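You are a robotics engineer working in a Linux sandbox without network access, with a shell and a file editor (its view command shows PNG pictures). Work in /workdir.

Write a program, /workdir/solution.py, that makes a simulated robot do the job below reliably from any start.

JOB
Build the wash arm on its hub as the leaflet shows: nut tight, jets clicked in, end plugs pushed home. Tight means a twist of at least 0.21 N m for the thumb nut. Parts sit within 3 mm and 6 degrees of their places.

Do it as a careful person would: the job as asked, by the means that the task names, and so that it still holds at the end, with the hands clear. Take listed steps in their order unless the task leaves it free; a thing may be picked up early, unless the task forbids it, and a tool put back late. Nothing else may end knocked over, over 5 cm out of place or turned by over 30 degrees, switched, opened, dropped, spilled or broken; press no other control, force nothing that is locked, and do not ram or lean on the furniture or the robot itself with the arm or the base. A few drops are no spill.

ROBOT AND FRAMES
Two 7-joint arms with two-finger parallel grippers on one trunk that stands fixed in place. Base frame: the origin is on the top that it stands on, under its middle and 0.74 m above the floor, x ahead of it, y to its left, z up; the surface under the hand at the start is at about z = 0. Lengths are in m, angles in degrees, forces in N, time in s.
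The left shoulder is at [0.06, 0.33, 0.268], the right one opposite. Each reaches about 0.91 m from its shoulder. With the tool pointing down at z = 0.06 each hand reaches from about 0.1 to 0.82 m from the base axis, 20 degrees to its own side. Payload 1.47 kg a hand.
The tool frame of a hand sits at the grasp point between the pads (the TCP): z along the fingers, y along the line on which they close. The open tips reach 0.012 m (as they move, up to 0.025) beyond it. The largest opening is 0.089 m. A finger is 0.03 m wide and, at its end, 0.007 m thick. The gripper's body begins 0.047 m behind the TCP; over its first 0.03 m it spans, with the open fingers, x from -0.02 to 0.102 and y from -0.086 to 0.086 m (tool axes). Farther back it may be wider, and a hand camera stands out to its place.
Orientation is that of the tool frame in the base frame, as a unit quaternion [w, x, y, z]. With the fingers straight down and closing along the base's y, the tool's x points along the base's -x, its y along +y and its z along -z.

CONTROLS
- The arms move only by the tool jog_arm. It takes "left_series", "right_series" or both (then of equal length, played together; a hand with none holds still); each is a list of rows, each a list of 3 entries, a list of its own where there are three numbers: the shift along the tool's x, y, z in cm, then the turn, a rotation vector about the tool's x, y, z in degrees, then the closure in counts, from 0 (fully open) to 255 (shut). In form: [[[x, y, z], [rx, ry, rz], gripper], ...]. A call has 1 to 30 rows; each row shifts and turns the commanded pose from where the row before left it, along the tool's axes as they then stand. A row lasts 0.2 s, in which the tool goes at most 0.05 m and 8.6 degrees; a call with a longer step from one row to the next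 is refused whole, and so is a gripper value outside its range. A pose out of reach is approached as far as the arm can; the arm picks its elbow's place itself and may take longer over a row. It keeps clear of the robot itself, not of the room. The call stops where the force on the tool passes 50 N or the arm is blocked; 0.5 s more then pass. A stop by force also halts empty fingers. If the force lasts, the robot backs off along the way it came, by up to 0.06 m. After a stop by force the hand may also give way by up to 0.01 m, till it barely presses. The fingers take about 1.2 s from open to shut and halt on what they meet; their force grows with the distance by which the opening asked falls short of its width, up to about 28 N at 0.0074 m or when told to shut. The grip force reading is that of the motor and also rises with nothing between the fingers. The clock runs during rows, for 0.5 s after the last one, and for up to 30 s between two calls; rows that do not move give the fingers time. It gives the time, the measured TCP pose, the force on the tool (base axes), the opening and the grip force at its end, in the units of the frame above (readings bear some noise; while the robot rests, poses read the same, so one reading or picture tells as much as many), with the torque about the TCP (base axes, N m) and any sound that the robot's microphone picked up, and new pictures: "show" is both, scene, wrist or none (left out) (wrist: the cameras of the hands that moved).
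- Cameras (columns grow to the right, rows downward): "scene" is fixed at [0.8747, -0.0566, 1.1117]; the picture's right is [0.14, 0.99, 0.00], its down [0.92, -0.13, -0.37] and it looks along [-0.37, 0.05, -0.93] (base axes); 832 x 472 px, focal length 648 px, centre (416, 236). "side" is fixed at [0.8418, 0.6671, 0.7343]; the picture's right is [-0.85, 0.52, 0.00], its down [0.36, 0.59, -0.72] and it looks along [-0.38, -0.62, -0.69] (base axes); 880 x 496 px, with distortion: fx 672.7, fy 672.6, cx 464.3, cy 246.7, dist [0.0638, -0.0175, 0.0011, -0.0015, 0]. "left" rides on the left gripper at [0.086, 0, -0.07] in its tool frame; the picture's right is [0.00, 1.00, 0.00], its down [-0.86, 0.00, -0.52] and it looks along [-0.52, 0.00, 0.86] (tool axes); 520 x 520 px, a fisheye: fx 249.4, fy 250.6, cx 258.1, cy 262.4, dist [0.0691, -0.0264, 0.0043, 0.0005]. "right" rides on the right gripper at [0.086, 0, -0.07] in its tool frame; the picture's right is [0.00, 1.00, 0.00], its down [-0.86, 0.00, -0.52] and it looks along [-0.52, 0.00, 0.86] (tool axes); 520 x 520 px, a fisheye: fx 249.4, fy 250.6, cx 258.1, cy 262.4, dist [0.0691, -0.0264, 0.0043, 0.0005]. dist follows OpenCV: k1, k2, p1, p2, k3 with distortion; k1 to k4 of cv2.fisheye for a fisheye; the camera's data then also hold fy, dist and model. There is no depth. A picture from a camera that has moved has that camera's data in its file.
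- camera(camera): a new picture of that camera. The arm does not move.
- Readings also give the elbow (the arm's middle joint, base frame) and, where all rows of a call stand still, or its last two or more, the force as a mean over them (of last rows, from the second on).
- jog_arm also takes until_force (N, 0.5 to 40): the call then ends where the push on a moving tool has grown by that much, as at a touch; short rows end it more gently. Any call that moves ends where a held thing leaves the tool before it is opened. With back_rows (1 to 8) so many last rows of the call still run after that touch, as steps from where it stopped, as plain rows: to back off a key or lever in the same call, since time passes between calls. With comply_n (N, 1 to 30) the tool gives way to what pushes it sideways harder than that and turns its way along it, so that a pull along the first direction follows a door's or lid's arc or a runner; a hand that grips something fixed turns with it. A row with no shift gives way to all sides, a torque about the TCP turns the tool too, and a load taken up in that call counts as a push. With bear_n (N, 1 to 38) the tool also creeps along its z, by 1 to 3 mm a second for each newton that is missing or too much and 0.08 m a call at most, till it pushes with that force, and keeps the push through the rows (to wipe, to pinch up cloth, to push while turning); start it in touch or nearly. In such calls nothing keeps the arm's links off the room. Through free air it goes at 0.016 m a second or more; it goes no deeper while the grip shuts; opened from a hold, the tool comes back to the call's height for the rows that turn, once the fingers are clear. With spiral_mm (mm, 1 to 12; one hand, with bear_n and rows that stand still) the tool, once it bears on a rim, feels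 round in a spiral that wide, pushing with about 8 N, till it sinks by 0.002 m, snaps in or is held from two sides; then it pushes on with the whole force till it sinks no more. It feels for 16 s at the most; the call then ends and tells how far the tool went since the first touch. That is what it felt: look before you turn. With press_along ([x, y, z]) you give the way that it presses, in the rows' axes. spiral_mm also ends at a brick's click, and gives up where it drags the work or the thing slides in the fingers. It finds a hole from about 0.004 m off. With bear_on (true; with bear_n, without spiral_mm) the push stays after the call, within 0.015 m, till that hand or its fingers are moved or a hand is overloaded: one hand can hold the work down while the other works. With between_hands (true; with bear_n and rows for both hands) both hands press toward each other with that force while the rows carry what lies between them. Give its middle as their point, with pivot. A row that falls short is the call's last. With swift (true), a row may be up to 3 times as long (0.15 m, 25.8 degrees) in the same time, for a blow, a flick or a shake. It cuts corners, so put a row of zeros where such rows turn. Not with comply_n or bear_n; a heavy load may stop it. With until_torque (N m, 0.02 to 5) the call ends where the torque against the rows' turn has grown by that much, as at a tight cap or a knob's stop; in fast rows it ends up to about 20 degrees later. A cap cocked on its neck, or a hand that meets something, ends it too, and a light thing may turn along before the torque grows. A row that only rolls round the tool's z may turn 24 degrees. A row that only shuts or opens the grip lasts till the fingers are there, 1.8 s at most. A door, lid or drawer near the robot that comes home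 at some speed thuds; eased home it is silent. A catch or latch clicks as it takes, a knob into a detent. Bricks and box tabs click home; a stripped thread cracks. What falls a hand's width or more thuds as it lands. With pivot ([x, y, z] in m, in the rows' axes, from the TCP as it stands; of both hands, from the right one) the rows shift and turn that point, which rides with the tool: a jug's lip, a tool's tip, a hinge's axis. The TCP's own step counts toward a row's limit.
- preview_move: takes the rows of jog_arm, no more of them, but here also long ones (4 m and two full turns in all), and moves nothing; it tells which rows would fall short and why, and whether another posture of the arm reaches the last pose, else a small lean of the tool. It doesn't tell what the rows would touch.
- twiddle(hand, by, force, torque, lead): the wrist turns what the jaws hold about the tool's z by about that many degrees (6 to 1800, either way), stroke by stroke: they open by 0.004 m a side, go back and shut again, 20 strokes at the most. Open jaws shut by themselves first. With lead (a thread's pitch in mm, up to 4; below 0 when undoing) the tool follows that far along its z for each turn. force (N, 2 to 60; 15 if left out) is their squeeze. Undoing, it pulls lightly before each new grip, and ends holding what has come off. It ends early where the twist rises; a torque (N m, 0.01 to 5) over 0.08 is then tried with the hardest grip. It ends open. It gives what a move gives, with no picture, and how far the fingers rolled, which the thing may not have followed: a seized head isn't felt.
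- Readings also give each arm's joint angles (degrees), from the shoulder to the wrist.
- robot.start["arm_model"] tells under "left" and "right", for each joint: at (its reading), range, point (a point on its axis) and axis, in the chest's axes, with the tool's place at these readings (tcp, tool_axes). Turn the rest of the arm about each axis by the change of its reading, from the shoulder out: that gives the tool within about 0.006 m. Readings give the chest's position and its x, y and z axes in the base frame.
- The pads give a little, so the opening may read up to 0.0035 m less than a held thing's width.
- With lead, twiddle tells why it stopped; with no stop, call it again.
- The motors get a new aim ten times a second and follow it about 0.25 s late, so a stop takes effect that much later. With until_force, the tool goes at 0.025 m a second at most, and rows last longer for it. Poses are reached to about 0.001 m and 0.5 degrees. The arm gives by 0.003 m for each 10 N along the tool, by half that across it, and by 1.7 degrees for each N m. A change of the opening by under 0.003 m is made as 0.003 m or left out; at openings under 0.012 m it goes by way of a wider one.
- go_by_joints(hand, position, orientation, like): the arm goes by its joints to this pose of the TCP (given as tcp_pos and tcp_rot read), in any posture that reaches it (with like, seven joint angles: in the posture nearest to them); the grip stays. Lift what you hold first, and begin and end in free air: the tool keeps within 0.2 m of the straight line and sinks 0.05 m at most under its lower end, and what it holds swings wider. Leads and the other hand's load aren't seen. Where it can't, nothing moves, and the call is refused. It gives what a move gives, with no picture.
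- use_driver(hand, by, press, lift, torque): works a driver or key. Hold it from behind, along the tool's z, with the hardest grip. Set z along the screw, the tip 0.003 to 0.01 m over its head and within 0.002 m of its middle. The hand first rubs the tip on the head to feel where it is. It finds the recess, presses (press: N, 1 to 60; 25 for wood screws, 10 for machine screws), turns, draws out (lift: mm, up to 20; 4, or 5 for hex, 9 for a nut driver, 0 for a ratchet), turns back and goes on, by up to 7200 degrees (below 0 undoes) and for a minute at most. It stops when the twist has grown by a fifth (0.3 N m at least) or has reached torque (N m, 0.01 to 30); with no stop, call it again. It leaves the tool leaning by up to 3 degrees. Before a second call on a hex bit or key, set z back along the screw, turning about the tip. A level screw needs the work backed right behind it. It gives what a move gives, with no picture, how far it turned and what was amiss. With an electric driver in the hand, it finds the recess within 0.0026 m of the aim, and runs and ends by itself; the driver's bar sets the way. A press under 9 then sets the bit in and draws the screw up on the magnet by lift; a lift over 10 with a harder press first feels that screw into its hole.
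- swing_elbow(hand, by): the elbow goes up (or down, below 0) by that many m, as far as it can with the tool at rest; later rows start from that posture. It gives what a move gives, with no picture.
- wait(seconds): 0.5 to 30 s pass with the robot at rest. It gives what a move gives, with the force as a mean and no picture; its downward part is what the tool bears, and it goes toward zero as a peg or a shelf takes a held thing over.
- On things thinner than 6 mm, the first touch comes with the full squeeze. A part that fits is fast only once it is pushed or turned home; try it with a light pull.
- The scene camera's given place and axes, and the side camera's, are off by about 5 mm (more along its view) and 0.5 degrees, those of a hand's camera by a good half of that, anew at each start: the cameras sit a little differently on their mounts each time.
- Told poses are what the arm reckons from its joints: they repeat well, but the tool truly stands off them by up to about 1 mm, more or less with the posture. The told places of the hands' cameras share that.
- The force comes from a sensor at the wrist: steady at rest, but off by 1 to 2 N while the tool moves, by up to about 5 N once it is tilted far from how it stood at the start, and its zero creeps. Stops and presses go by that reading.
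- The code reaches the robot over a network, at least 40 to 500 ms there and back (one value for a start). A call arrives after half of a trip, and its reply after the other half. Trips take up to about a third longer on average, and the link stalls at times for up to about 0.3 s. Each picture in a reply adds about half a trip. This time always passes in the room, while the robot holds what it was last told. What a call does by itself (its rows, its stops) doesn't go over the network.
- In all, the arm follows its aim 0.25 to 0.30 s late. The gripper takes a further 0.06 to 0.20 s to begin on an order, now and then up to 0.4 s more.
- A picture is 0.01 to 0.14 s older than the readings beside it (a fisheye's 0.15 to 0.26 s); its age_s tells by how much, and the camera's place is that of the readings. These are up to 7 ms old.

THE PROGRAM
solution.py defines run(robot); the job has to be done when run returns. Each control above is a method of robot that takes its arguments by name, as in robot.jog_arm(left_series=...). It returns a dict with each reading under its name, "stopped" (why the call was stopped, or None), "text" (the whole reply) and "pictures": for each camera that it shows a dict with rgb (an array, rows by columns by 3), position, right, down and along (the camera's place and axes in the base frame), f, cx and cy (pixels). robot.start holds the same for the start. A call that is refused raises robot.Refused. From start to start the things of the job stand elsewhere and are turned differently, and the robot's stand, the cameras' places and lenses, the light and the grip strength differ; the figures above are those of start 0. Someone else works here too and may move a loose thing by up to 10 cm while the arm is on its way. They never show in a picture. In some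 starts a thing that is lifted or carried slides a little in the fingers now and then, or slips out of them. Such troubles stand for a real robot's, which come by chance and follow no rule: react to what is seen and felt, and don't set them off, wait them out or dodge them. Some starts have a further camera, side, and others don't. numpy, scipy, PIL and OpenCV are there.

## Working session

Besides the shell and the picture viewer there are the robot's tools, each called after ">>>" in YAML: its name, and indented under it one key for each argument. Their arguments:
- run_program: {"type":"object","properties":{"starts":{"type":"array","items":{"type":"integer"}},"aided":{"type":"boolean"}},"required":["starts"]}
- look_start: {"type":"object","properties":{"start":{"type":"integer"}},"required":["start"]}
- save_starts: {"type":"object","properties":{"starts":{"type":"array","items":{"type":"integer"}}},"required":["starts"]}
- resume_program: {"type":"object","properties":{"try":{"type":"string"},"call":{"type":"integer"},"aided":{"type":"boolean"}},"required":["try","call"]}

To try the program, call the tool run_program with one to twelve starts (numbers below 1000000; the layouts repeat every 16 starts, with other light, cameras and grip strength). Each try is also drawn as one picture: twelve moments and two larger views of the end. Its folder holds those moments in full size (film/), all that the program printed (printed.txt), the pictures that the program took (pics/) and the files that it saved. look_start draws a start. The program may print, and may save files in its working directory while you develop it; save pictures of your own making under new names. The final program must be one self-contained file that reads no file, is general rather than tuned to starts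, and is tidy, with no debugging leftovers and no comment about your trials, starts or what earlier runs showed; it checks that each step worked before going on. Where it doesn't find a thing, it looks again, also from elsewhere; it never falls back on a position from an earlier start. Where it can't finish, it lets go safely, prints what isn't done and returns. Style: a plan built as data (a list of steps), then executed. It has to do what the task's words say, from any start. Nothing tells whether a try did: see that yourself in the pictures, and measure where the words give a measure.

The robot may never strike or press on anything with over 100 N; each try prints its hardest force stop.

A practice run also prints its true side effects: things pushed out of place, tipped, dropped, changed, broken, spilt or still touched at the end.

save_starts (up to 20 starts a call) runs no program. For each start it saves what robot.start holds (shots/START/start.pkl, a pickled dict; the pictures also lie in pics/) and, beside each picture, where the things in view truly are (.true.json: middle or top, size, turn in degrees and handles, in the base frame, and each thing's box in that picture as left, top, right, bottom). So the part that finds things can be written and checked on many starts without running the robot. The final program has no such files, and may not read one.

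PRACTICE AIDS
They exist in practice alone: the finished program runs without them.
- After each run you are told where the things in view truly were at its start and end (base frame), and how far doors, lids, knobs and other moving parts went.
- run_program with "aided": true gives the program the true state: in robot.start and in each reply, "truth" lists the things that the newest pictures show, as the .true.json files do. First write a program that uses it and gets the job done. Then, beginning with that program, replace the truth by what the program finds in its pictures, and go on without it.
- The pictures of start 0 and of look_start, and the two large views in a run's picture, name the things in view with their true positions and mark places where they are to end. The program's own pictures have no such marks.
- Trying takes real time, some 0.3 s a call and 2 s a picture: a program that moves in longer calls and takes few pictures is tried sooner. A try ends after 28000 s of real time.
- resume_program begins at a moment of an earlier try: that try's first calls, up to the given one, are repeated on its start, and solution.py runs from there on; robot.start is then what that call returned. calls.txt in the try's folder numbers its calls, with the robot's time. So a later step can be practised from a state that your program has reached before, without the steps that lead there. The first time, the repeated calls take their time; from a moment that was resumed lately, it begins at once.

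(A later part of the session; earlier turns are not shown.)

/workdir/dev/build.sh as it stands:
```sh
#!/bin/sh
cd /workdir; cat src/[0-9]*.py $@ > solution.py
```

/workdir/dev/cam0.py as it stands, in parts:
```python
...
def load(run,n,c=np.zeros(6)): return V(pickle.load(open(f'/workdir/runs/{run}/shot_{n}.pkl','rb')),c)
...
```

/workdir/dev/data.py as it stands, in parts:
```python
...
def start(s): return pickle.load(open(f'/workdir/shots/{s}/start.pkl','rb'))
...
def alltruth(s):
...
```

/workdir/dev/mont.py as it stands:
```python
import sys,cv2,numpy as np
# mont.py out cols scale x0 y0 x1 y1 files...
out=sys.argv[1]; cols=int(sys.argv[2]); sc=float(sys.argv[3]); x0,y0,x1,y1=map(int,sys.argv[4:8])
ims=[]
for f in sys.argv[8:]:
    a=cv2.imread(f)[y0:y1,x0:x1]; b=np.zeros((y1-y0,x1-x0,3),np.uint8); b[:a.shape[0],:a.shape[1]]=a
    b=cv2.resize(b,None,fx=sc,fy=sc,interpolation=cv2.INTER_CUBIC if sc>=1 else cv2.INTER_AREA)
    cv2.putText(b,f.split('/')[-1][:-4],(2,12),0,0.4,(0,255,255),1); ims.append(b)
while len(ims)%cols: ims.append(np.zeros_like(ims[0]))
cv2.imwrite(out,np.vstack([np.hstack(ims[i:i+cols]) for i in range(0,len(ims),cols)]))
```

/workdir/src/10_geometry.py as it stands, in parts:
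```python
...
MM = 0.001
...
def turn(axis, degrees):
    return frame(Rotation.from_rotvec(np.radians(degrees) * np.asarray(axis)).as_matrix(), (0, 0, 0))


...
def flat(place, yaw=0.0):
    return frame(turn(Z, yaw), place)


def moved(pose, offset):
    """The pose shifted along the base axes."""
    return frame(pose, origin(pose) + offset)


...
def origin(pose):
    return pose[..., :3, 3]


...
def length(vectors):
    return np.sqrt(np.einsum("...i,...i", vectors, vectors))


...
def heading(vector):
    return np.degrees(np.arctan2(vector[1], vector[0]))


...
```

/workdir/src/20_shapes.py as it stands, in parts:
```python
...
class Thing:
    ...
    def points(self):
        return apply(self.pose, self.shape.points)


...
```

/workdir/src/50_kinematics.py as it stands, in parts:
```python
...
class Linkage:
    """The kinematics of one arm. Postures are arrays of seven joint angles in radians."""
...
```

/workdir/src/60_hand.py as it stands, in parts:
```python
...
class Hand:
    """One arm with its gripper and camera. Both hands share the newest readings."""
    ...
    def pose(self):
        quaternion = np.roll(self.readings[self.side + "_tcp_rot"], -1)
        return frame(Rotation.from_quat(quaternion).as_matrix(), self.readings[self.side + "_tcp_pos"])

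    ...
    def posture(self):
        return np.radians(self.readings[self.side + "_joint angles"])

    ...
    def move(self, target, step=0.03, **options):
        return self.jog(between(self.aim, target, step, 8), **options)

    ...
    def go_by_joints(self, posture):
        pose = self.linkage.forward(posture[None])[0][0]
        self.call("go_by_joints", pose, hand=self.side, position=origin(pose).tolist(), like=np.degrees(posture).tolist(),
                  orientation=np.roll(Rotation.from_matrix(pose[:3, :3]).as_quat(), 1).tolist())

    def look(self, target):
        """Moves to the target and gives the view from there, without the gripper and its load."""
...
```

>>> run_program:
  starts: [32,33,34,35,36,37,38,39]
  aided: true

```text
start 32: the program ran to its end; ended at 28 s after 18 calls; force stops 0; side effects: none; picture: runs/014_start32/film.png
truly, at the start (base frame, m): wash arm hub middle [0.424, -0.094, 0.047], turned 121.0 degrees; bearing ring middle [0.461, 0.228, 0.023], turned -36.0 degrees; wash arm middle [0.529, -0.385, 0.025], turned 52.0 degrees; end plug middle [0.4, 0.195, 0.029], turned -90.0 degrees; end plug middle [0.4, 0.265, 0.029], turned 90.0 degrees; brass spacer middle [0.586, 0.138, 0.014], turned -51.0 degrees; blue jet middle [0.565, 0.23, 0.021], turned 90.0 degrees; blue jet middle [0.434, 0.132, 0.008], turned -117.0 degrees; red jet middle [0.565, 0.18, 0.021], turned 90.0 degrees; blue jet middle [0.568, 0.329, 0.008], turned 121.0 degrees; blue jet middle [0.611, 0.298, 0.008], turned -80.0 degrees; red jet middle [0.515, 0.18, 0.021], turned 90.0 degrees; thumb nut middle [0.46, 0.285, 0.027], turned 90.0 degrees; green drying board middle [0.48, 0.23, 0.013], turned 90.0 degrees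; wash arm leaflet middle [0.181, -0.032, 0.133], turned 96.0 degrees; blue saucer middle [0.38, 0.5, 0.018], turned 90.0 degrees
truly, at the end (base frame, m): wash arm hub middle [0.424, -0.094, 0.047], turned 121.0 degrees; bearing ring middle [0.461, 0.228, 0.023], turned -36.0 degrees; wash arm middle [0.529, -0.385, 0.025], turned 52.0 degrees; end plug middle [0.4, 0.195, 0.029], turned -90.0 degrees; end plug middle [0.4, 0.265, 0.029], turned 90.0 degrees; brass spacer middle [0.586, 0.138, 0.014], turned -51.0 degrees; blue jet middle [0.565, 0.23, 0.021], turned 90.0 degrees; blue jet middle [0.434, 0.132, 0.008], turned -117.0 degrees; red jet middle [0.565, 0.18, 0.021], turned 90.0 degrees; blue jet middle [0.568, 0.329, 0.008], turned 121.0 degrees; blue jet middle [0.611, 0.298, 0.008], turned -80.0 degrees; red jet middle [0.515, 0.18, 0.021], turned 90.0 degrees; thumb nut middle [0.46, 0.285, 0.027], turned 90.0 degrees; tall coffee glass middle [0.165, 0.52, 0.066], turned 90.0 degrees; blue saucer middle [0.38, 0.5, 0.018], turned 90.0 degrees; glass holder middle [0.26, 0.497, 0.035], turned 90.0 degrees

start 33: the program ran to its end; ended at 30 s after 18 calls; force stops 0; side effects: none; picture: runs/014_start33/film.png
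truly, at the start (base frame, m): wash arm hub middle [0.515, -0.067, 0.047], turned 101.0 degrees; bearing ring middle [0.46, 0.175, 0.023], turned 90.0 degrees; wash arm middle [0.558, -0.404, 0.026], turned -87.0 degrees; end plug middle [0.4, 0.195, 0.029], turned -90.0 degrees; end plug middle [0.4, 0.265, 0.029], turned 90.0 degrees; brass spacer middle [0.488, 0.225, 0.022], turned 6.0 degrees; blue jet middle [0.565, 0.23, 0.021], turned 90.0 degrees; blue jet middle [0.611, 0.201, 0.008], turned 116.0 degrees; red jet middle [0.552, 0.132, 0.008], turned 59.0 degrees; blue jet middle [0.61, 0.296, 0.008], turned -128.0 degrees; blue jet middle [0.565, 0.28, 0.021], turned 90.0 degrees; red jet middle [0.515, 0.18, 0.021], turned 90.0 degrees; thumb nut middle [0.46, 0.285, 0.027], turned 90.0 degrees; wash arm leaflet middle [0.203, -0.02, 0.133], turned 95.0 degrees; blue saucer middle [0.38, 0.5, 0.018], turned 90.0 degrees; green drying board middle [0.48, 0.23, 0.013], turned 90.0 degrees
truly, at the end (base frame, m): wash arm hub middle [0.515, -0.067, 0.047], turned 101.0 degrees; bearing ring middle [0.46, 0.175, 0.023], turned 90.0 degrees; wash arm middle [0.558, -0.404, 0.026], turned -87.0 degrees; end plug middle [0.4, 0.195, 0.029], turned -90.0 degrees; end plug middle [0.4, 0.265, 0.029], turned 90.0 degrees; brass spacer middle [0.488, 0.225, 0.022], turned 6.0 degrees; blue jet middle [0.565, 0.23, 0.021], turned 90.0 degrees; blue jet middle [0.611, 0.201, 0.008], turned 116.0 degrees; red jet middle [0.552, 0.132, 0.008], turned 59.0 degrees; blue jet middle [0.61, 0.296, 0.008], turned -128.0 degrees; blue jet middle [0.565, 0.28, 0.021], turned 90.0 degrees; red jet middle [0.515, 0.18, 0.021], turned 90.0 degrees; thumb nut middle [0.46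, 0.285, 0.027], turned 90.0 degrees; tall coffee glass middle [0.165, 0.52, 0.066], turned 90.0 degrees; blue saucer middle [0.38, 0.5, 0.018], turned 90.0 degrees; glass holder middle [0.26, 0.497, 0.035], turned 90.0 degrees

start 34: the program ran to its end; ended at 29 s after 18 calls; force stops 0; side effects: none; picture: runs/014_start34/film.png
truly, at the start (base frame, m): wash arm hub middle [0.539, -0.129, 0.047], turned -32.0 degrees; bearing ring middle [0.529, 0.17, 0.023], turned -67.0 degrees; wash arm middle [0.527, -0.401, 0.025], turned 52.0 degrees; end plug middle [0.4, 0.195, 0.029], turned -90.0 degrees; end plug middle [0.4, 0.265, 0.029], turned 90.0 degrees; brass spacer middle [0.516, 0.324, 0.014], turned -150.0 degrees; blue jet middle [0.348, 0.3, 0.008], turned -37.0 degrees; blue jet middle [0.608, 0.225, 0.008], turned 46.0 degrees; red jet middle [0.611, 0.134, 0.008], turned -74.0 degrees; blue jet middle [0.611, 0.299, 0.008], turned -4.0 degrees; blue jet middle [0.565, 0.28, 0.021], turned 90.0 degrees; red jet middle [0.604, 0.178, 0.008], turned -84.0 degrees; thumb nut middle [0.512, 0.27, 0.027], turned 169.0 degrees; green drying board middle [0.48, 0.23, 0.013], turned 90.0 degrees; wash arm leaflet middle [0.184, -0.017, 0.133], turned 84.0 degrees; blue saucer middle [0.38, 0.5, 0.018], turned 90.0 degrees
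truly, at the end (base frame, m): wash arm hub middle [0.539, -0.129, 0.047], turned -32.0 degrees; bearing ring middle [0.529, 0.17, 0.023], turned -67.0 degrees; wash arm middle [0.527, -0.401, 0.025], turned 52.0 degrees; end plug middle [0.4, 0.195, 0.029], turned -90.0 degrees; end plug middle [0.4, 0.265, 0.029], turned 90.0 degrees; brass spacer middle [0.516, 0.324, 0.014], turned -150.0 degrees; blue jet middle [0.348, 0.3, 0.008], turned -37.0 degrees; blue jet middle [0.608, 0.225, 0.008], turned 46.0 degrees; red jet middle [0.611, 0.134, 0.008], turned -74.0 degrees; blue jet middle [0.611, 0.299, 0.008], turned -4.0 degrees; blue jet middle [0.565, 0.28, 0.021], turned 90.0 degrees; red jet middle [0.604, 0.178, 0.008], turned -84.0 degrees; thumb nut middle [0.512, 0.27, 0.027], turned 169.0 degrees; tall coffee glass middle [0.165, 0.52, 0.066], turned 90.0 degrees; blue saucer middle [0.38, 0.5, 0.018], turned 90.0 degrees; glass holder middle [0.26, 0.497, 0.035], turned 90.0 degrees

start 35: the program ran to its end; ended at 34 s after 18 calls; force stops 0; side effects: none; picture: runs/014_start35/film.png
truly, at the start (base frame, m): wash arm hub middle [0.442, -0.501, 0.047], turned 78.0 degrees; bearing ring middle [0.416, -0.3, 0.023], turned -156.0 degrees; wash arm middle [0.485, -0.86, 0.025], turned 80.0 degrees; end plug middle [0.35, -0.255, 0.029], turned -90.0 degrees; end plug middle [0.35, -0.185, 0.029], turned 90.0 degrees; brass spacer middle [0.471, -0.312, 0.015], turned -76.0 degrees; blue jet middle [0.515, -0.22, 0.021], turned 90.0 degrees; blue jet middle [0.465, -0.22, 0.021], turned 90.0 degrees; red jet middle [0.557, -0.294, 0.011], turned -77.0 degrees; blue jet middle [0.559, -0.15, 0.008], turned 66.0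 degrees; blue jet middle [0.515, -0.17, 0.021], turned 90.0 degrees; red jet middle [0.528, -0.319, 0.008], turned -76.0 degrees; thumb nut middle [0.37, -0.122, 0.013], turned 73.0 degrees; blue saucer middle [0.33, 0.05, 0.018], turned 90.0 degrees; glass holder middle [0.21, 0.047, 0.035], turned 90.0 degrees; green drying board middle [0.43, -0.22, 0.013], turned 90.0 degrees
truly, at the end (base frame, m): wash arm hub middle [0.442, -0.501, 0.047], turned 78.0 degrees; bearing ring middle [0.416, -0.3, 0.023], turned -156.0 degrees; wash arm middle [0.485, -0.86, 0.025], turned 80.0 degrees; end plug middle [0.35, -0.255, 0.029], turned -90.0 degrees; end plug middle [0.35, -0.185, 0.029], turned 90.0 degrees; brass spacer middle [0.471, -0.312, 0.015], turned -76.0 degrees; blue jet middle [0.515, -0.22, 0.021], turned 90.0 degrees; blue jet middle [0.465, -0.22, 0.021], turned 90.0 degrees; red jet middle [0.557, -0.294, 0.011], turned -77.0 degrees; blue jet middle [0.559, -0.15, 0.008], turned 66.0 degrees; blue jet middle [0.515, -0.17, 0.021], turned 90.0 degrees; red jet middle [0.528, -0.319, 0.008], turned -76.0 degrees; thumb nut middle [0.37, -0.122, 0.013], turned 73.0 degrees; wash arm leaflet middle [0.097, -0.661, 0.133], turned 77.0 degrees

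start 36: the program ran to its end; ended at 26 s after 18 calls; force stops 0; side effects: wash arm leaflet is still touched; picture: runs/014_start36/film.png
truly, at the start (base frame, m): wash arm hub middle [0.535, 0.021, 0.047], turned 169.0 degrees; bearing ring middle [0.46, 0.275, 0.023], turned 90.0 degrees; wash arm middle [0.498, -0.268, 0.026], turned 149.0 degrees; end plug middle [0.4, 0.295, 0.029], turned -90.0 degrees; end plug middle [0.4, 0.365, 0.029], turned 90.0 degrees; brass spacer middle [0.46, 0.33, 0.022], turned 90.0 degrees; blue jet middle [0.565, 0.33, 0.021], turned 90.0 degrees; blue jet middle [0.515, 0.33, 0.021], turned 90.0 degrees; red jet middle [0.565, 0.28, 0.021], turned 90.0 degrees; blue jet middle [0.515, 0.38, 0.021], turned 90.0 degrees; blue jet middle [0.526, 0.424, 0.008], turned -179.0 degrees; red jet middle [0.535, 0.227, 0.008], turned 50.0 degrees; thumb nut middle [0.46, 0.385, 0.027], turned 90.0 degrees; blue saucer middle [0.38, 0.6, 0.018], turned 90.0 degrees; green drying board middle [0.48, 0.33, 0.013], turned 90.0 degrees; glass holder middle [0.26, 0.597, 0.035], turned 90.0 degrees
truly, at the end (base frame, m): wash arm hub middle [0.535, 0.021, 0.047], turned 169.0 degrees; bearing ring middle [0.46, 0.275, 0.023], turned 90.0 degrees; wash arm middle [0.498, -0.268, 0.026], turned 149.0 degrees; end plug middle [0.4, 0.295, 0.029], turned -90.0 degrees; end plug middle [0.4, 0.365, 0.029], turned 90.0 degrees; brass spacer middle [0.46, 0.33, 0.022], turned 90.0 degrees; blue jet middle [0.565, 0.33, 0.021], turned 90.0 degrees; blue jet middle [0.515, 0.33, 0.021], turned 90.0 degrees; red jet middle [0.565, 0.28, 0.021], turned 90.0 degrees; blue jet middle [0.515, 0.38, 0.021], turned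 90.0 degrees; blue jet middle [0.526, 0.424, 0.008], turned -179.0 degrees; red jet middle [0.535, 0.227, 0.008], turned 50.0 degrees; thumb nut middle [0.46, 0.385, 0.027], turned 90.0 degrees; tall coffee glass middle [0.165, 0.62, 0.066], turned 90.0 degrees; glass holder middle [0.26, 0.597, 0.035], turned 90.0 degrees; blue saucer middle [0.38, 0.6, 0.018], turned 90.0 degrees

start 37: the program ran to its end; ended at 36 s after 18 calls; force stops 0; side effects: none; picture: runs/014_start37/film.png
truly, at the start (base frame, m): wash arm hub middle [0.451, -0.071, 0.047], turned 14.0 degrees; bearing ring middle [0.46, 0.175, 0.023], turned 90.0 degrees; wash arm middle [0.595, -0.41, 0.026], turned -137.0 degrees; end plug middle [0.407, 0.147, 0.029], turned 6.0 degrees; end plug middle [0.401, 0.284, 0.028], turned 69.0 degrees; brass spacer middle [0.46, 0.23, 0.022], turned 90.0 degrees; blue jet middle [0.565, 0.28, 0.021], turned 131.0 degrees; blue jet middle [0.54, 0.127, 0.008], turned 59.0 degrees; red jet middle [0.671, 0.143, 0.008], turned 5.0 degrees; blue jet middle [0.515, 0.28, 0.021], turned 90.0 degrees; blue jet middle [0.613, 0.281, 0.008], turned 144.0 degrees; red jet middle [0.606, 0.194, 0.008], turned 71.0 degrees; thumb nut middle [0.46, 0.285, 0.027], turned 90.0 degrees; green drying board middle [0.48, 0.23, 0.013], turned 90.0 degrees; wash arm leaflet middle [0.205, -0.008, 0.133], turned 90.0 degrees; blue saucer middle [0.38, 0.5, 0.018], turned 90.0 degrees
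truly, at the end (base frame, m): wash arm hub middle [0.451, -0.071, 0.047], turned 14.0 degrees; bearing ring middle [0.46, 0.175, 0.023], turned 90.0 degrees; wash arm middle [0.595, -0.41, 0.026], turned -137.0 degrees; end plug middle [0.407, 0.147, 0.029], turned 6.0 degrees; end plug middle [0.401, 0.284, 0.028], turned 69.0 degrees; brass spacer middle [0.46, 0.23, 0.022], turned 90.0 degrees; blue jet middle [0.565, 0.28, 0.021], turned 131.0 degrees; blue jet middle [0.54, 0.127, 0.008], turned 59.0 degrees; red jet middle [0.671, 0.143, 0.008], turned 5.0 degrees; blue jet middle [0.515, 0.28, 0.021], turned 90.0 degrees; blue jet middle [0.613, 0.281, 0.008], turned 144.0 degrees; red jet middle [0.606, 0.194, 0.008], turned 71.0 degrees; thumb nut middle [0.46, 0.285, 0.027], turned 90.0 degrees; tall coffee glass middle [0.165, 0.52, 0.066], turned 90.0 degrees; blue saucer middle [0.38, 0.5, 0.018], turned 90.0 degrees; glass holder middle [0.26, 0.497, 0.035], turned 90.0 degrees

start 38: the program ran to its end; ended at 27 s after 18 calls; force stops 0; side effects: none; picture: runs/014_start38/film.png
truly, at the start (base frame, m): wash arm hub middle [0.454, -0.007, 0.047], turned 95.0 degrees; bearing ring middle [0.444, 0.258, 0.023], turned 100.0 degrees; wash arm middle [0.457, -0.294, 0.026], turned -116.0 degrees; end plug middle [0.386, 0.238, 0.029], turned -59.0 degrees; end plug middle [0.355, 0.385, 0.029], turned -25.0 degrees; brass spacer middle [0.374, 0.311, 0.022], turned -143.0 degrees; blue jet middle [0.538, 0.331, 0.021], turned 100.0 degrees; blue jet middle [0.489, 0.322, 0.021], turned 100.0 degrees; red jet middle [0.547, 0.281, 0.021], turned 100.0 degrees; blue jet middle [0.48, 0.371, 0.021], turned 100.0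 degrees; blue jet middle [0.53, 0.38, 0.021], turned 100.0 degrees; red jet middle [0.498, 0.273, 0.021], turned 100.0 degrees; thumb nut middle [0.529, 0.428, 0.012], turned -8.0 degrees; green drying board middle [0.455, 0.316, 0.013], turned 100.0 degrees; yellow drying board middle [0.481, -0.263, 0.008], turned 75.0 degrees; blue saucer middle [0.38, 0.6, 0.018], turned 90.0 degrees
truly, at the end (base frame, m): wash arm hub middle [0.454, -0.007, 0.047], turned 95.0 degrees; bearing ring middle [0.444, 0.258, 0.023], turned 100.0 degrees; wash arm middle [0.457, -0.294, 0.026], turned -116.0 degrees; end plug middle [0.386, 0.238, 0.029], turned -59.0 degrees; end plug middle [0.355, 0.385, 0.029], turned -25.0 degrees; brass spacer middle [0.374, 0.311, 0.022], turned -143.0 degrees; blue jet middle [0.538, 0.331, 0.021], turned 100.0 degrees; blue jet middle [0.489, 0.322, 0.021], turned 100.0 degrees; red jet middle [0.547, 0.281, 0.021], turned 100.0 degrees; blue jet middle [0.48, 0.371, 0.021], turned 100.0 degrees; blue jet middle [0.53, 0.38, 0.021], turned 100.0 degrees; red jet middle [0.498, 0.273, 0.021], turned 100.0 degrees; thumb nut middle [0.529, 0.428, 0.012], turned -8.0 degrees; glass holder middle [0.26, 0.597, 0.035], turned 90.0 degrees; tall coffee glass middle [0.165, 0.62, 0.066], turned 90.0 degrees; blue saucer middle [0.38, 0.6, 0.018], turned 90.0 degrees

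start 39: the program ran to its end; ended at 31 s after 18 calls; force stops 0; side effects: none; picture: runs/014_start39/film.png
truly, at the start (base frame, m): wash arm hub middle [0.462, 0.073, 0.047], turned -141.0 degrees; bearing ring middle [0.46, 0.275, 0.023], turned 90.0 degrees; wash arm middle [0.406, -0.283, 0.026], turned 116.0 degrees; end plug middle [0.4, 0.295, 0.029], turned -90.0 degrees; end plug middle [0.4, 0.365, 0.029], turned 90.0 degrees; brass spacer middle [0.603, 0.359, 0.014], turned 141.0 degrees; blue jet middle [0.511, 0.229, 0.008], turned 143.0 degrees; blue jet middle [0.515, 0.33, 0.021], turned 90.0 degrees; red jet middle [0.563, 0.236, 0.008], turned -4.0 degrees; blue jet middle [0.368, 0.427, 0.008], turned 73.0 degrees; blue jet middle [0.612, 0.425, 0.008], turned 6.0 degrees; red jet middle [0.515, 0.28, 0.021], turned 90.0 degrees; thumb nut middle [0.481, 0.458, 0.009], turned -131.0 degrees; yellow drying board middle [0.476, -0.269, 0.008], turned 99.0 degrees; green drying board middle [0.48, 0.33, 0.013], turned 90.0 degrees; glass holder middle [0.26, 0.597, 0.035], turned 90.0 degrees
truly, at the end (base frame, m): wash arm hub middle [0.462, 0.073, 0.047], turned -141.0 degrees; bearing ring middle [0.46, 0.275, 0.023], turned 90.0 degrees; wash arm middle [0.406, -0.283, 0.026], turned 116.0 degrees; end plug middle [0.4, 0.295, 0.029], turned -90.0 degrees; end plug middle [0.4, 0.365, 0.029], turned 90.0 degrees; brass spacer middle [0.603, 0.359, 0.014], turned 141.0 degrees; blue jet middle [0.511, 0.229, 0.008], turned 143.0 degrees; blue jet middle [0.515, 0.33, 0.021], turned 90.0 degrees; red jet middle [0.563, 0.236, 0.008], turned -4.0 degrees; blue jet middle [0.368, 0.427, 0.008], turned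 73.0 degrees; blue jet middle [0.612, 0.425, 0.008], turned 6.0 degrees; red jet middle [0.515, 0.28, 0.021], turned 90.0 degrees; thumb nut middle [0.481, 0.458, 0.009], turned -131.0 degrees; glass holder middle [0.26, 0.597, 0.035], turned 90.0 degrees; tall coffee glass middle [0.165, 0.62, 0.066], turned 90.0 degrees; blue saucer middle [0.38, 0.6, 0.018], turned 90.0 degrees
```

```bash
cd /workdir; ls runs/014_start36/film runs/014_start36/pics; python3 - <<'E'
import pickle,numpy as np
np.set_printoptions(precision=2,suppress=True,linewidth=170)
for d in pickle.load(open('runs/014_start36/tour.pkl','rb')):
    print(d['cam'],[np.degrees(p).round() for p in d['post']],[(t['centre'],t['yaw'],t.get('size')) for t in d['truth'] or [] if 'leaflet' in t['name']])
E
```

```text
runs/014_start36/film:
00_0s.png
01_6s.png
02_6s.png
03_12s.png
04_12s.png
05_12s.png
06_19s.png
07_19s.png
08_25s.png
09_26s.png
10_26s.png
11_26s.png

runs/014_start36/pics:
000_left.json
000_left.png
000_right.json
000_right.png
000_scene.json
000_scene.png
000_side.json
000_side.png
005_left.json
005_left.png
007_right.json
007_right.png
009_scene.json
009_scene.png
010_side.json
010_side.png
012_left.json
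012_left.png
015_right.json
015_right.png
017_left.json
017_left.png
020_right.json
020_right.png
021_scene.json
021_scene.png
022_side.json
022_side.png
left [array([ 16., -18.,   1., 110.,   0.,  88.,  -0.]), array([  28.,   10.,   12.,   80.,   -2.,   90., -140.])] [([0.183, -0.044, 0.133], 90.0, [0.42, 0.193, 0.265])]
right [array([ 16., -18.,   1., 110.,   0.,  88.,  -0.]), array([ 16., -18.,   1., 110.,   0.,  88.,  -0.])] [([0.183, -0.044, 0.133], 90.0, [0.42, 0.193, 0.265])]
scene [array([ 16., -18.,   1., 110.,   0.,  88.,  -0.]), array([ 16., -18.,   1., 110.,   0.,  88.,  -0.])] [([0.183, -0.044, 0.133], 90.0, [0.42, 0.193, 0.265])]
side [array([ 16., -18.,   1., 110.,   0.,  88.,  -0.]), array([ 16., -18.,   1., 110.,   0.,  88.,  -0.])] [([0.183, -0.044, 0.133], 90.0, [0.42, 0.193, 0.265])]
left [array([ -9., -18.,  -0., 110.,  -0.,  88.,   0.]), array([ 16., -18.,   1., 110.,   0.,  88.,  -1.])] [([0.183, -0.044, 0.133], 90.0, [0.42, 0.193, 0.265])]
right [array([ -9., -18.,  -0., 110.,  -0.,  88.,   0.]), array([ -9., -18.,  -1., 110.,  -0.,  88.,   0.])] []
left [array([-42., -18.,  -2., 111.,  -1.,  88.,   1.]), array([ -9., -18.,  -1., 110.,  -0.,  88.,   0.])] []
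right [array([-42., -18.,  -2., 111.,  -1.,  88.,   1.]), array([-42., -18.,  -2., 110.,  -1.,  88.,   1.])] []
scene [array([-42., -18.,  -2., 111.,  -1.,  88.,   1.]), array([-42., -18.,  -2., 110.,  -1.,  88.,   1.])] []
side [array([-42., -18.,  -2., 111.,  -1.,  88.,   1.]), array([-42., -18.,  -2., 110.,  -1.,  88.,   1.])] []
```

View /workdir/runs/014_start36/film.png

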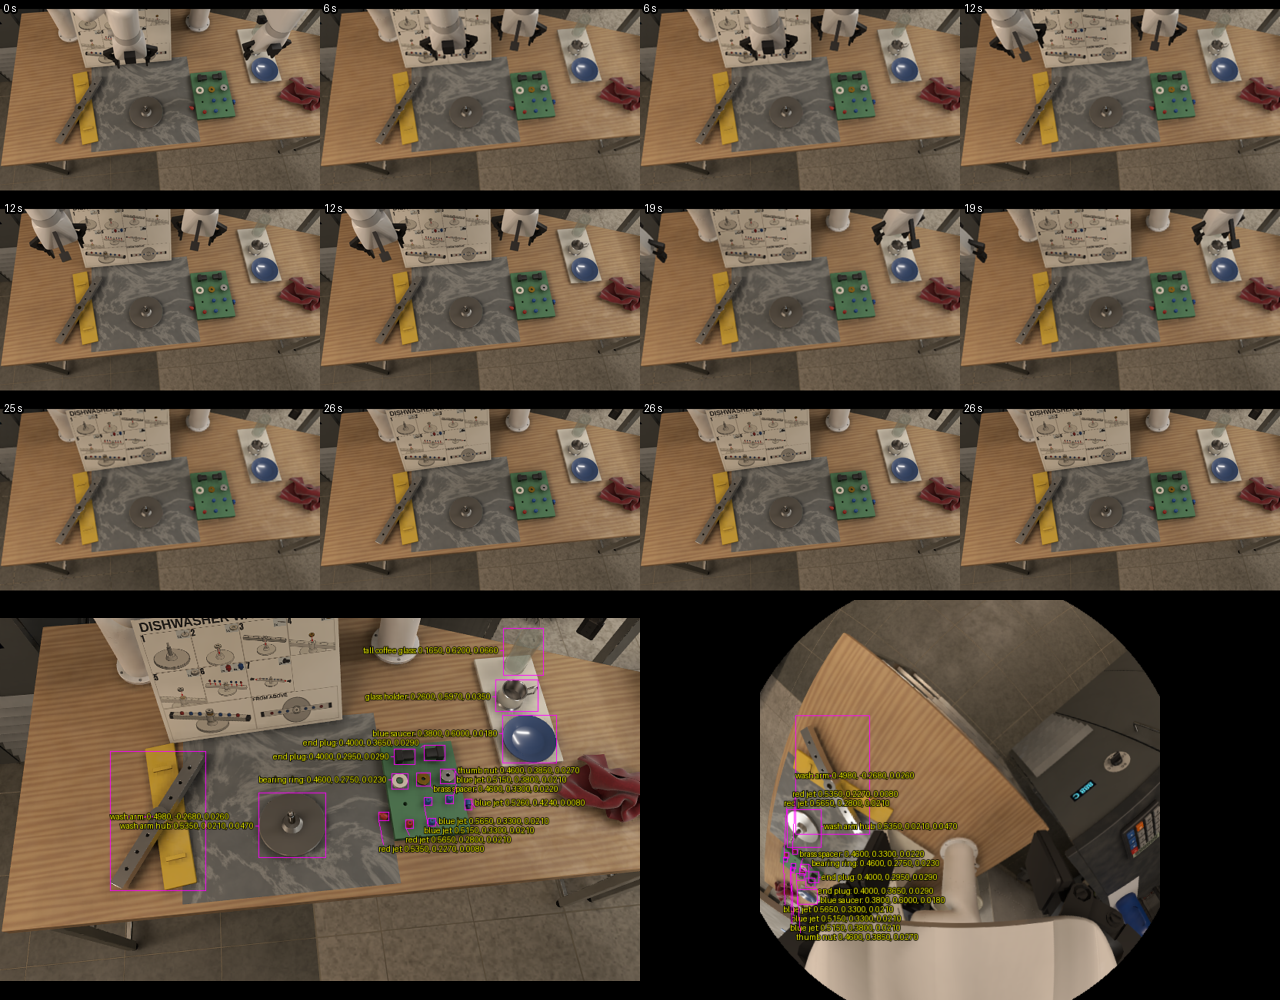

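```bash
cd /workdir; P=runs/014_start36/pics; python3 dev/mont.py tmp/a.png 3 1 0 0 520 520 $P/005_left.png $P/012_left.png $P/017_left.png $P/007_right.png $P/015_right.png $P/020_right.png; python3 dev/mont.py tmp/b.png 2 0.8 0 0 880 400 $P/009_scene.png $P/021_scene.png $P/010_side.png $P/022_side.png; cat > tmp/q.py <<'E'
exec(open('/workdir/dev/data.py').read())
for s in range(16):
    t=[t for t in alltruth(s) if 'leaflet' in t['name']]
    if not t: print(s,'-'); continue
    t=t[0]; L=Thing('leaflet',flat(t['centre'],t['yaw']-90)@turn(Y,60)); st=start(s); o=[]
    for side in('left','right'):
        sh=Linkage(st,side).shoulder; P=L.points(); d=length(P-sh); p=P[d.argmin()]-sh; o.append((round(d.min(),3),round(heading(p)),(p/MM).round()))
    print(s,t['centre'],t['yaw'],o,st['left_joint angles'][0],st['right_joint angles'][0])
l=Linkage(st,'right'); print(l.points/MM,l.axes,np.degrees(l.rest))
E
python3 tmp/q.py
```

```text
0 [0.181, -0.032, 0.133] 96.0 [(np.float64(0.163), -81, array([  24., -161.,   -5.])), (np.float64(0.106), 50, array([68., 81., -5.]))] 81.1 35.4
1 [0.203, -0.02, 0.133] 95.0 [(np.float64(0.156), -71, array([  50., -147.,   -5.])), (np.float64(0.128), 48, array([86., 94., -5.]))] 80.9 36.9
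2 [0.184, -0.017, 0.133] 84.0 [(np.float64(0.148), -61, array([  71., -130.,   -5.])), (np.float64(0.115), 76, array([ 27., 112.,  -5.]))] 73.9 38.5
3 -
4 [0.183, -0.044, 0.133] 90.0 [(np.float64(0.171), -74, array([  47., -164.,   -5.])), (np.float64(0.09), 58, array([48., 76., -5.]))] -51.0 32.8
5 [0.205, -0.008, 0.133] 90.0 [(np.float64(0.146), -61, array([  70., -128.,   -5.])), (np.float64(0.132), 58, array([ 70., 112.,  -5.]))] -40.5 25.7
6 [0.165, 0.018, 0.133] 90.0 [(np.float64(0.106), -74, array([  30., -102.,   -5.])), (np.float64(0.141), 78, array([ 30., 138.,  -5.]))] 97.0 105.9
7 [0.159, 0.016, 0.133] 89.0 [(np.float64(0.106), -75, array([  27., -103.,   -5.])), (np.float64(0.139), 82, array([ 20., 137.,  -5.]))] 58.5 104.7
8 [0.2, 0.011, 0.133] 99.0 [(np.float64(0.128), -75, array([  32., -123.,   -5.])), (np.float64(0.157), 51, array([ 98., 122.,  -5.]))] 69.6 38.5
9 [0.175, -0.002, 0.133] 93.0 [(np.float64(0.13), -77, array([  29., -126.,   -5.])), (np.float64(0.125), 66, array([ 51., 114.,  -5.]))] 71.6 29.9
10 [0.109, -0.676, 0.133] 95.0 [(np.float64(0.803), -91, array([ -16., -801.,  -52.])), (np.float64(0.148), -102, array([ -31., -142.,  -26.]))] 40.1 -55.4
11 [0.095, -0.614, 0.133] 94.0 [(np.float64(0.74), -92, array([ -31., -738.,  -43.])), (np.float64(0.093), -118, array([-41., -79., -26.]))] 30.8 -60.8
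12 [0.203, 0.021, 0.133] 88.0 [(np.float64(0.122), -52, array([ 75., -97.,  -5.])), (np.float64(0.156), 67, array([ 60., 144.,  -5.]))] -4.1 32.8
13 [0.105, -0.634, 0.133] 99.0 [(np.float64(0.766), -91, array([ -19., -762.,  -78.])), (np.float64(0.119), -113, array([ -44., -105.,  -35.]))] 48.8 -61.9
14 [0.159, -0.009, 0.133] 91.0 [(np.float64(0.132), -81, array([  20., -130.,   -5.])), (np.float64(0.113), 76, array([ 27., 110.,  -5.]))] 75.0 37.8
15 [0.154, -0.641, 0.133] 87.0 [(np.float64(0.758), -88, array([  30., -757.,   -5.])), (np.float64(0.102), -73, array([ 30., -97.,  -5.]))] 44.8 -62.9
[[  59.9 -330.   267.9]
 [  59.9 -330.   267.9]
 [   6.  -224.7  536. ]
 [  47.4 -251.1  554.7]
 [ 325.7 -464.1  532.7]
 [ 325.7 -464.1  532.7]
 [ 383.9 -512.8  435.7]] [[ 0.    0.    1.  ]
 [ 0.89  0.46  0.  ]
 [-0.18  0.36  0.91]
 [ 0.59  0.79 -0.19]
 [ 0.74 -0.62 -0.28]
 [ 0.64  0.77  0.  ]
 [-0.    0.   -1.  ]] [-62.87 -23.81  28.22 127.66  11.46  73.92 140.02]
```

View /workdir/tmp/a.png

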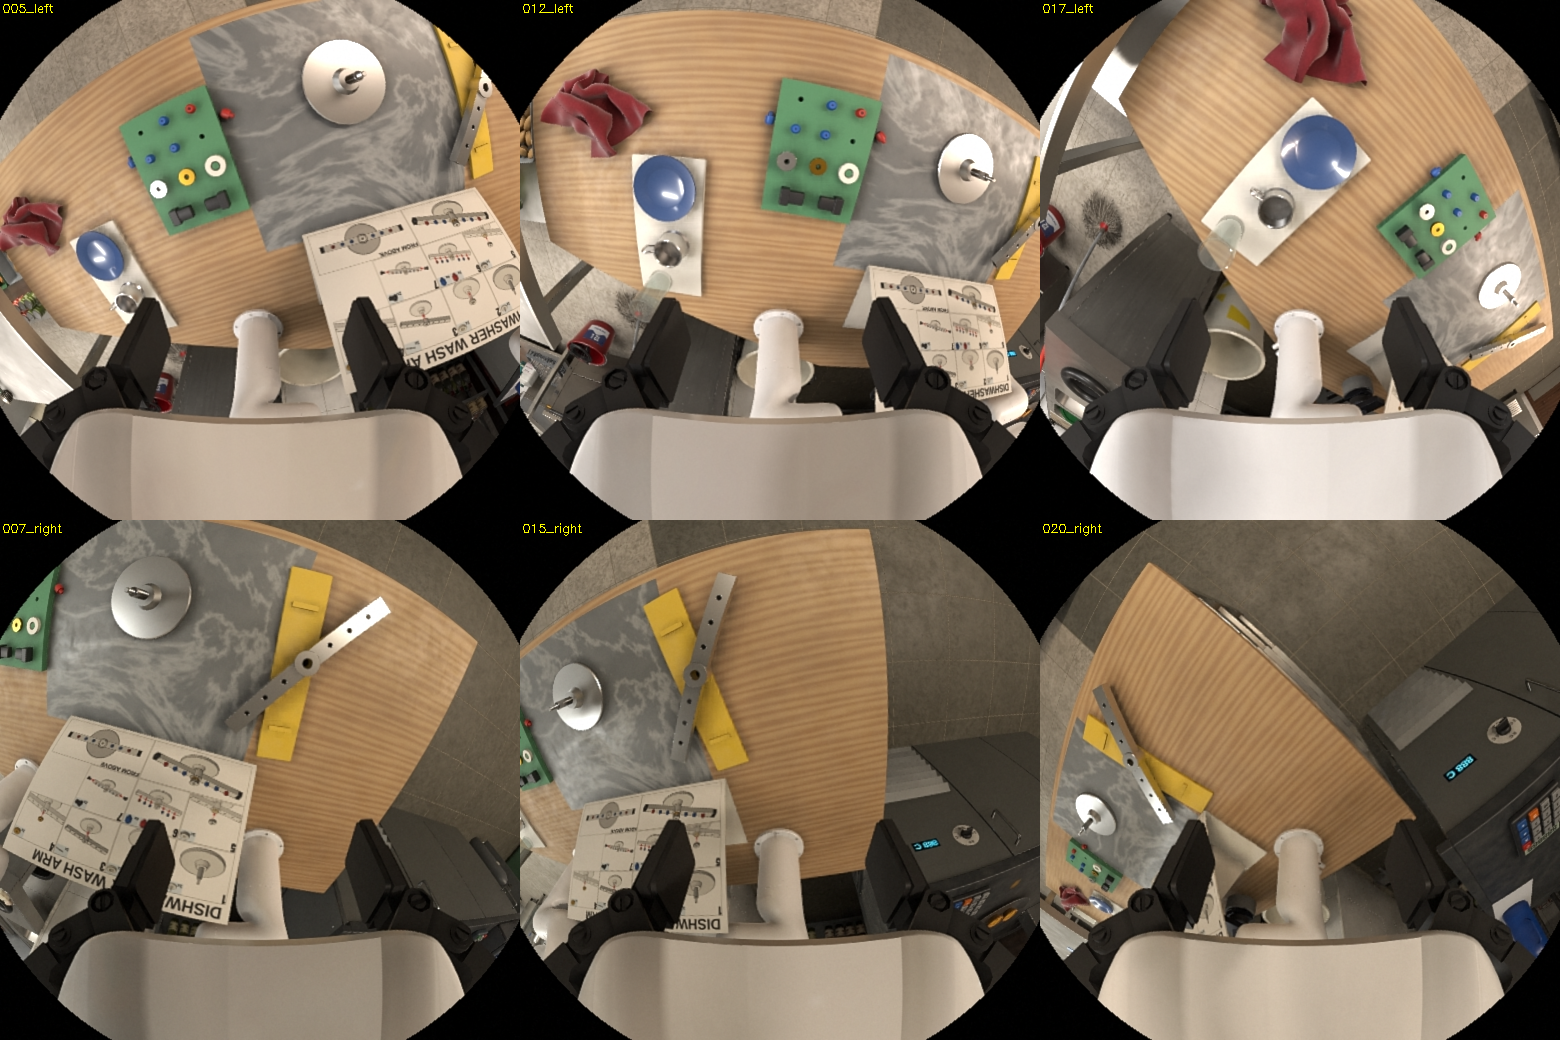

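View /workdir/tmp/b.png

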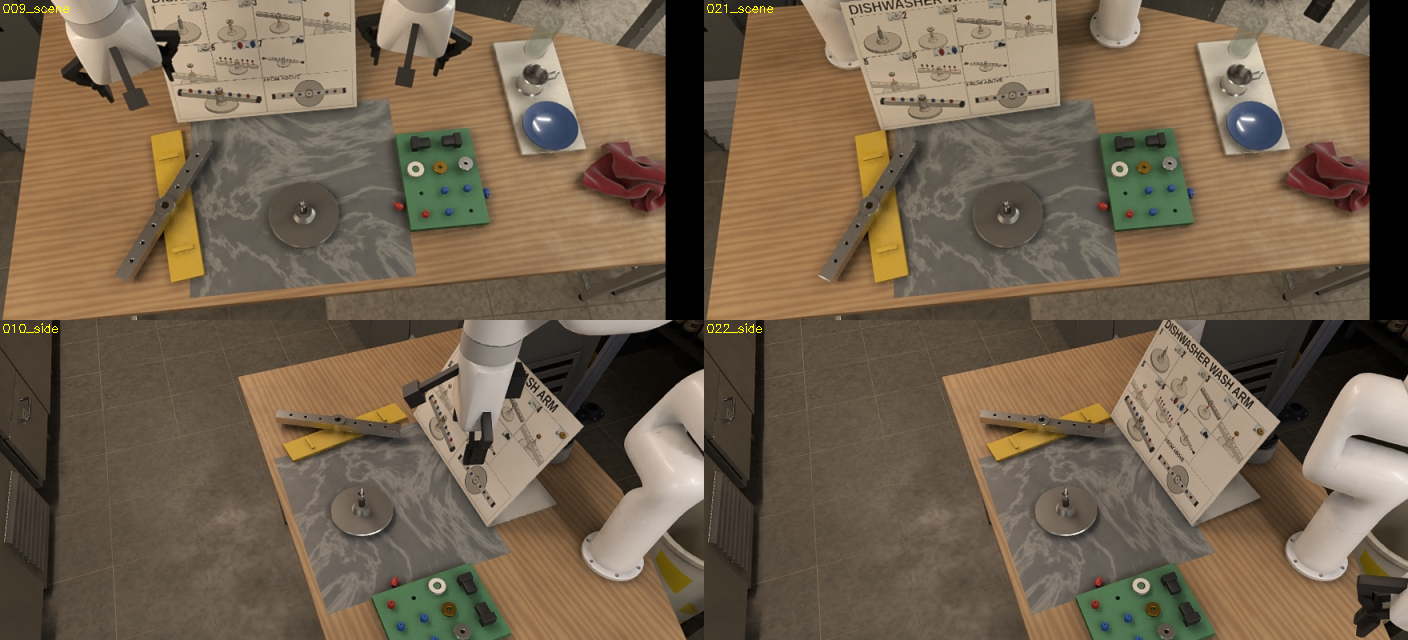

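```bash
cd /workdir
cat > dev/x4.py <<'E'
import pickle
def run(robot):
    rd=dict(robot.start); H=[Hand(robot,rd,s) for s in('left','right')]; out=[]
    def rec(cam,pic,truth): out.append(dict(cam=cam,pic=pic,post=[h.posture for h in H],tool=[h.pose for h in H],truth=truth))
    def fixed():
        for c in('scene','side'):
            if c in robot.start['pictures']:
                r=robot.camera(camera=c); rec(c,r['pictures'][c],r.get('truth'))
    for h in H: h.move(moved(h.pose,max(0,.38-h.pose[2,3])*Z))
    for h in sorted(H,key=lambda h:h.pose[1,3]*h.linkage.shoulder[1]):
        j1=np.degrees(h.posture[0])
        for ang in (20,-8,-35):
            h.go_by_joints(np.radians([j1,0,ang-j1,92,0,88,0])); h.look(h.aim); rec(h.side,h.picture,rd.get('truth')); print(h.side,j1,np.degrees(h.posture),origin(h.pose))
    fixed()
    pickle.dump(out,open('tour.pkl','wb'))
E
dev/build.sh dev/x4.py; python3 - <<'E'
import pickle
for s in range(16):
    st=pickle.load(open(f'/workdir/shots/{s}/start.pkl','rb')); print(s,st['left_tcp_pos'],st['right_tcp_pos'],st['left_joint angles'][:4],st['right_joint angles'][:4])
E
```

```text
0 [0.3571, 0.2941, 0.3759] [0.3875, -0.0552, 0.2937] [81.1, -54.8, -39.2, 120.0] [35.4, -9.9, 4.3, 116.8]
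1 [0.3951, 0.2975, 0.3641] [0.3851, -0.0696, 0.3379] [80.9, -49.2, -45.0, 117.5] [36.9, -12.1, 1.7, 111.8]
2 [0.398, 0.3567, 0.2971] [0.3866, -0.0636, 0.2864] [73.9, -56.8, -50.5, 127.9] [38.5, -10.9, 0.7, 118.9]
3 [0.3869, -0.0607, 0.3255] [0.3819, -0.4319, 0.3085] [43.2, 6.0, 7.4, 93.8] [-57.1, -33.2, 30.3, 129.3]
4 [0.3515, 0.3946, 0.3441] [0.4626, 0.023, 0.3402] [-51.0, -40.4, 25.7, 128.4] [32.8, 11.8, 9.8, 84.2]
5 [0.4533, 0.4525, 0.3012] [0.4614, -0.0393, 0.346] [-40.5, -14.0, 20.7, 118.6] [25.7, 3.7, 10.7, 93.3]
6 [0.4337, 0.3295, 0.357] [0.5498, -0.3305, 0.3565] [97.0, -61.4, -51.3, 111.1] [105.9, -29.1, -84.4, 91.5]
7 [0.3652, 0.3897, 0.3221] [0.5495, -0.33, 0.3224] [58.5, -54.1, -42.9, 128.6] [104.7, -33.8, -82.4, 97.2]
8 [0.3559, 0.2956, 0.3803] [0.3906, -0.0302, 0.3255] [69.6, -48.3, -35.8, 120.3] [38.5, -6.5, 3.6, 108.0]
9 [0.4341, 0.3301, 0.2722] [0.4582, -0.0614, 0.2723] [71.6, -42.0, -55.1, 127.4] [29.9, 0.7, 4.1, 108.8]
10 [0.3849, -0.0745, 0.3368] [0.3685, -0.381, 0.3567] [40.1, 8.3, 12.3, 89.2] [-55.4, -39.3, 30.5, 124.0]
11 [0.4909, -0.0288, 0.3116] [0.3842, -0.4565, 0.338] [30.8, 16.9, 11.0, 82.0] [-60.8, -30.4, 29.7, 122.8]
12 [0.4047, 0.4564, 0.3136] [0.4617, 0.0201, 0.2929] [-4.1, -22.5, -13.3, 124.3] [32.8, 10.8, 9.2, 93.1]
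13 [0.3174, -0.0444, 0.3777] [0.3666, -0.5166, 0.3801] [48.8, -4.0, 6.3, 96.8] [-61.9, -24.6, 23.1, 113.5]
14 [0.4134, 0.3413, 0.3487] [0.3869, -0.062, 0.3239] [75.0, -47.8, -48.6, 117.8] [37.8, -11.0, 1.4, 113.0]
15 [0.3881, -0.0541, 0.3202] [0.3841, -0.5126, 0.2858] [44.8, 5.1, 4.9, 95.8] [-62.9, -23.8, 28.2, 127.7]
```

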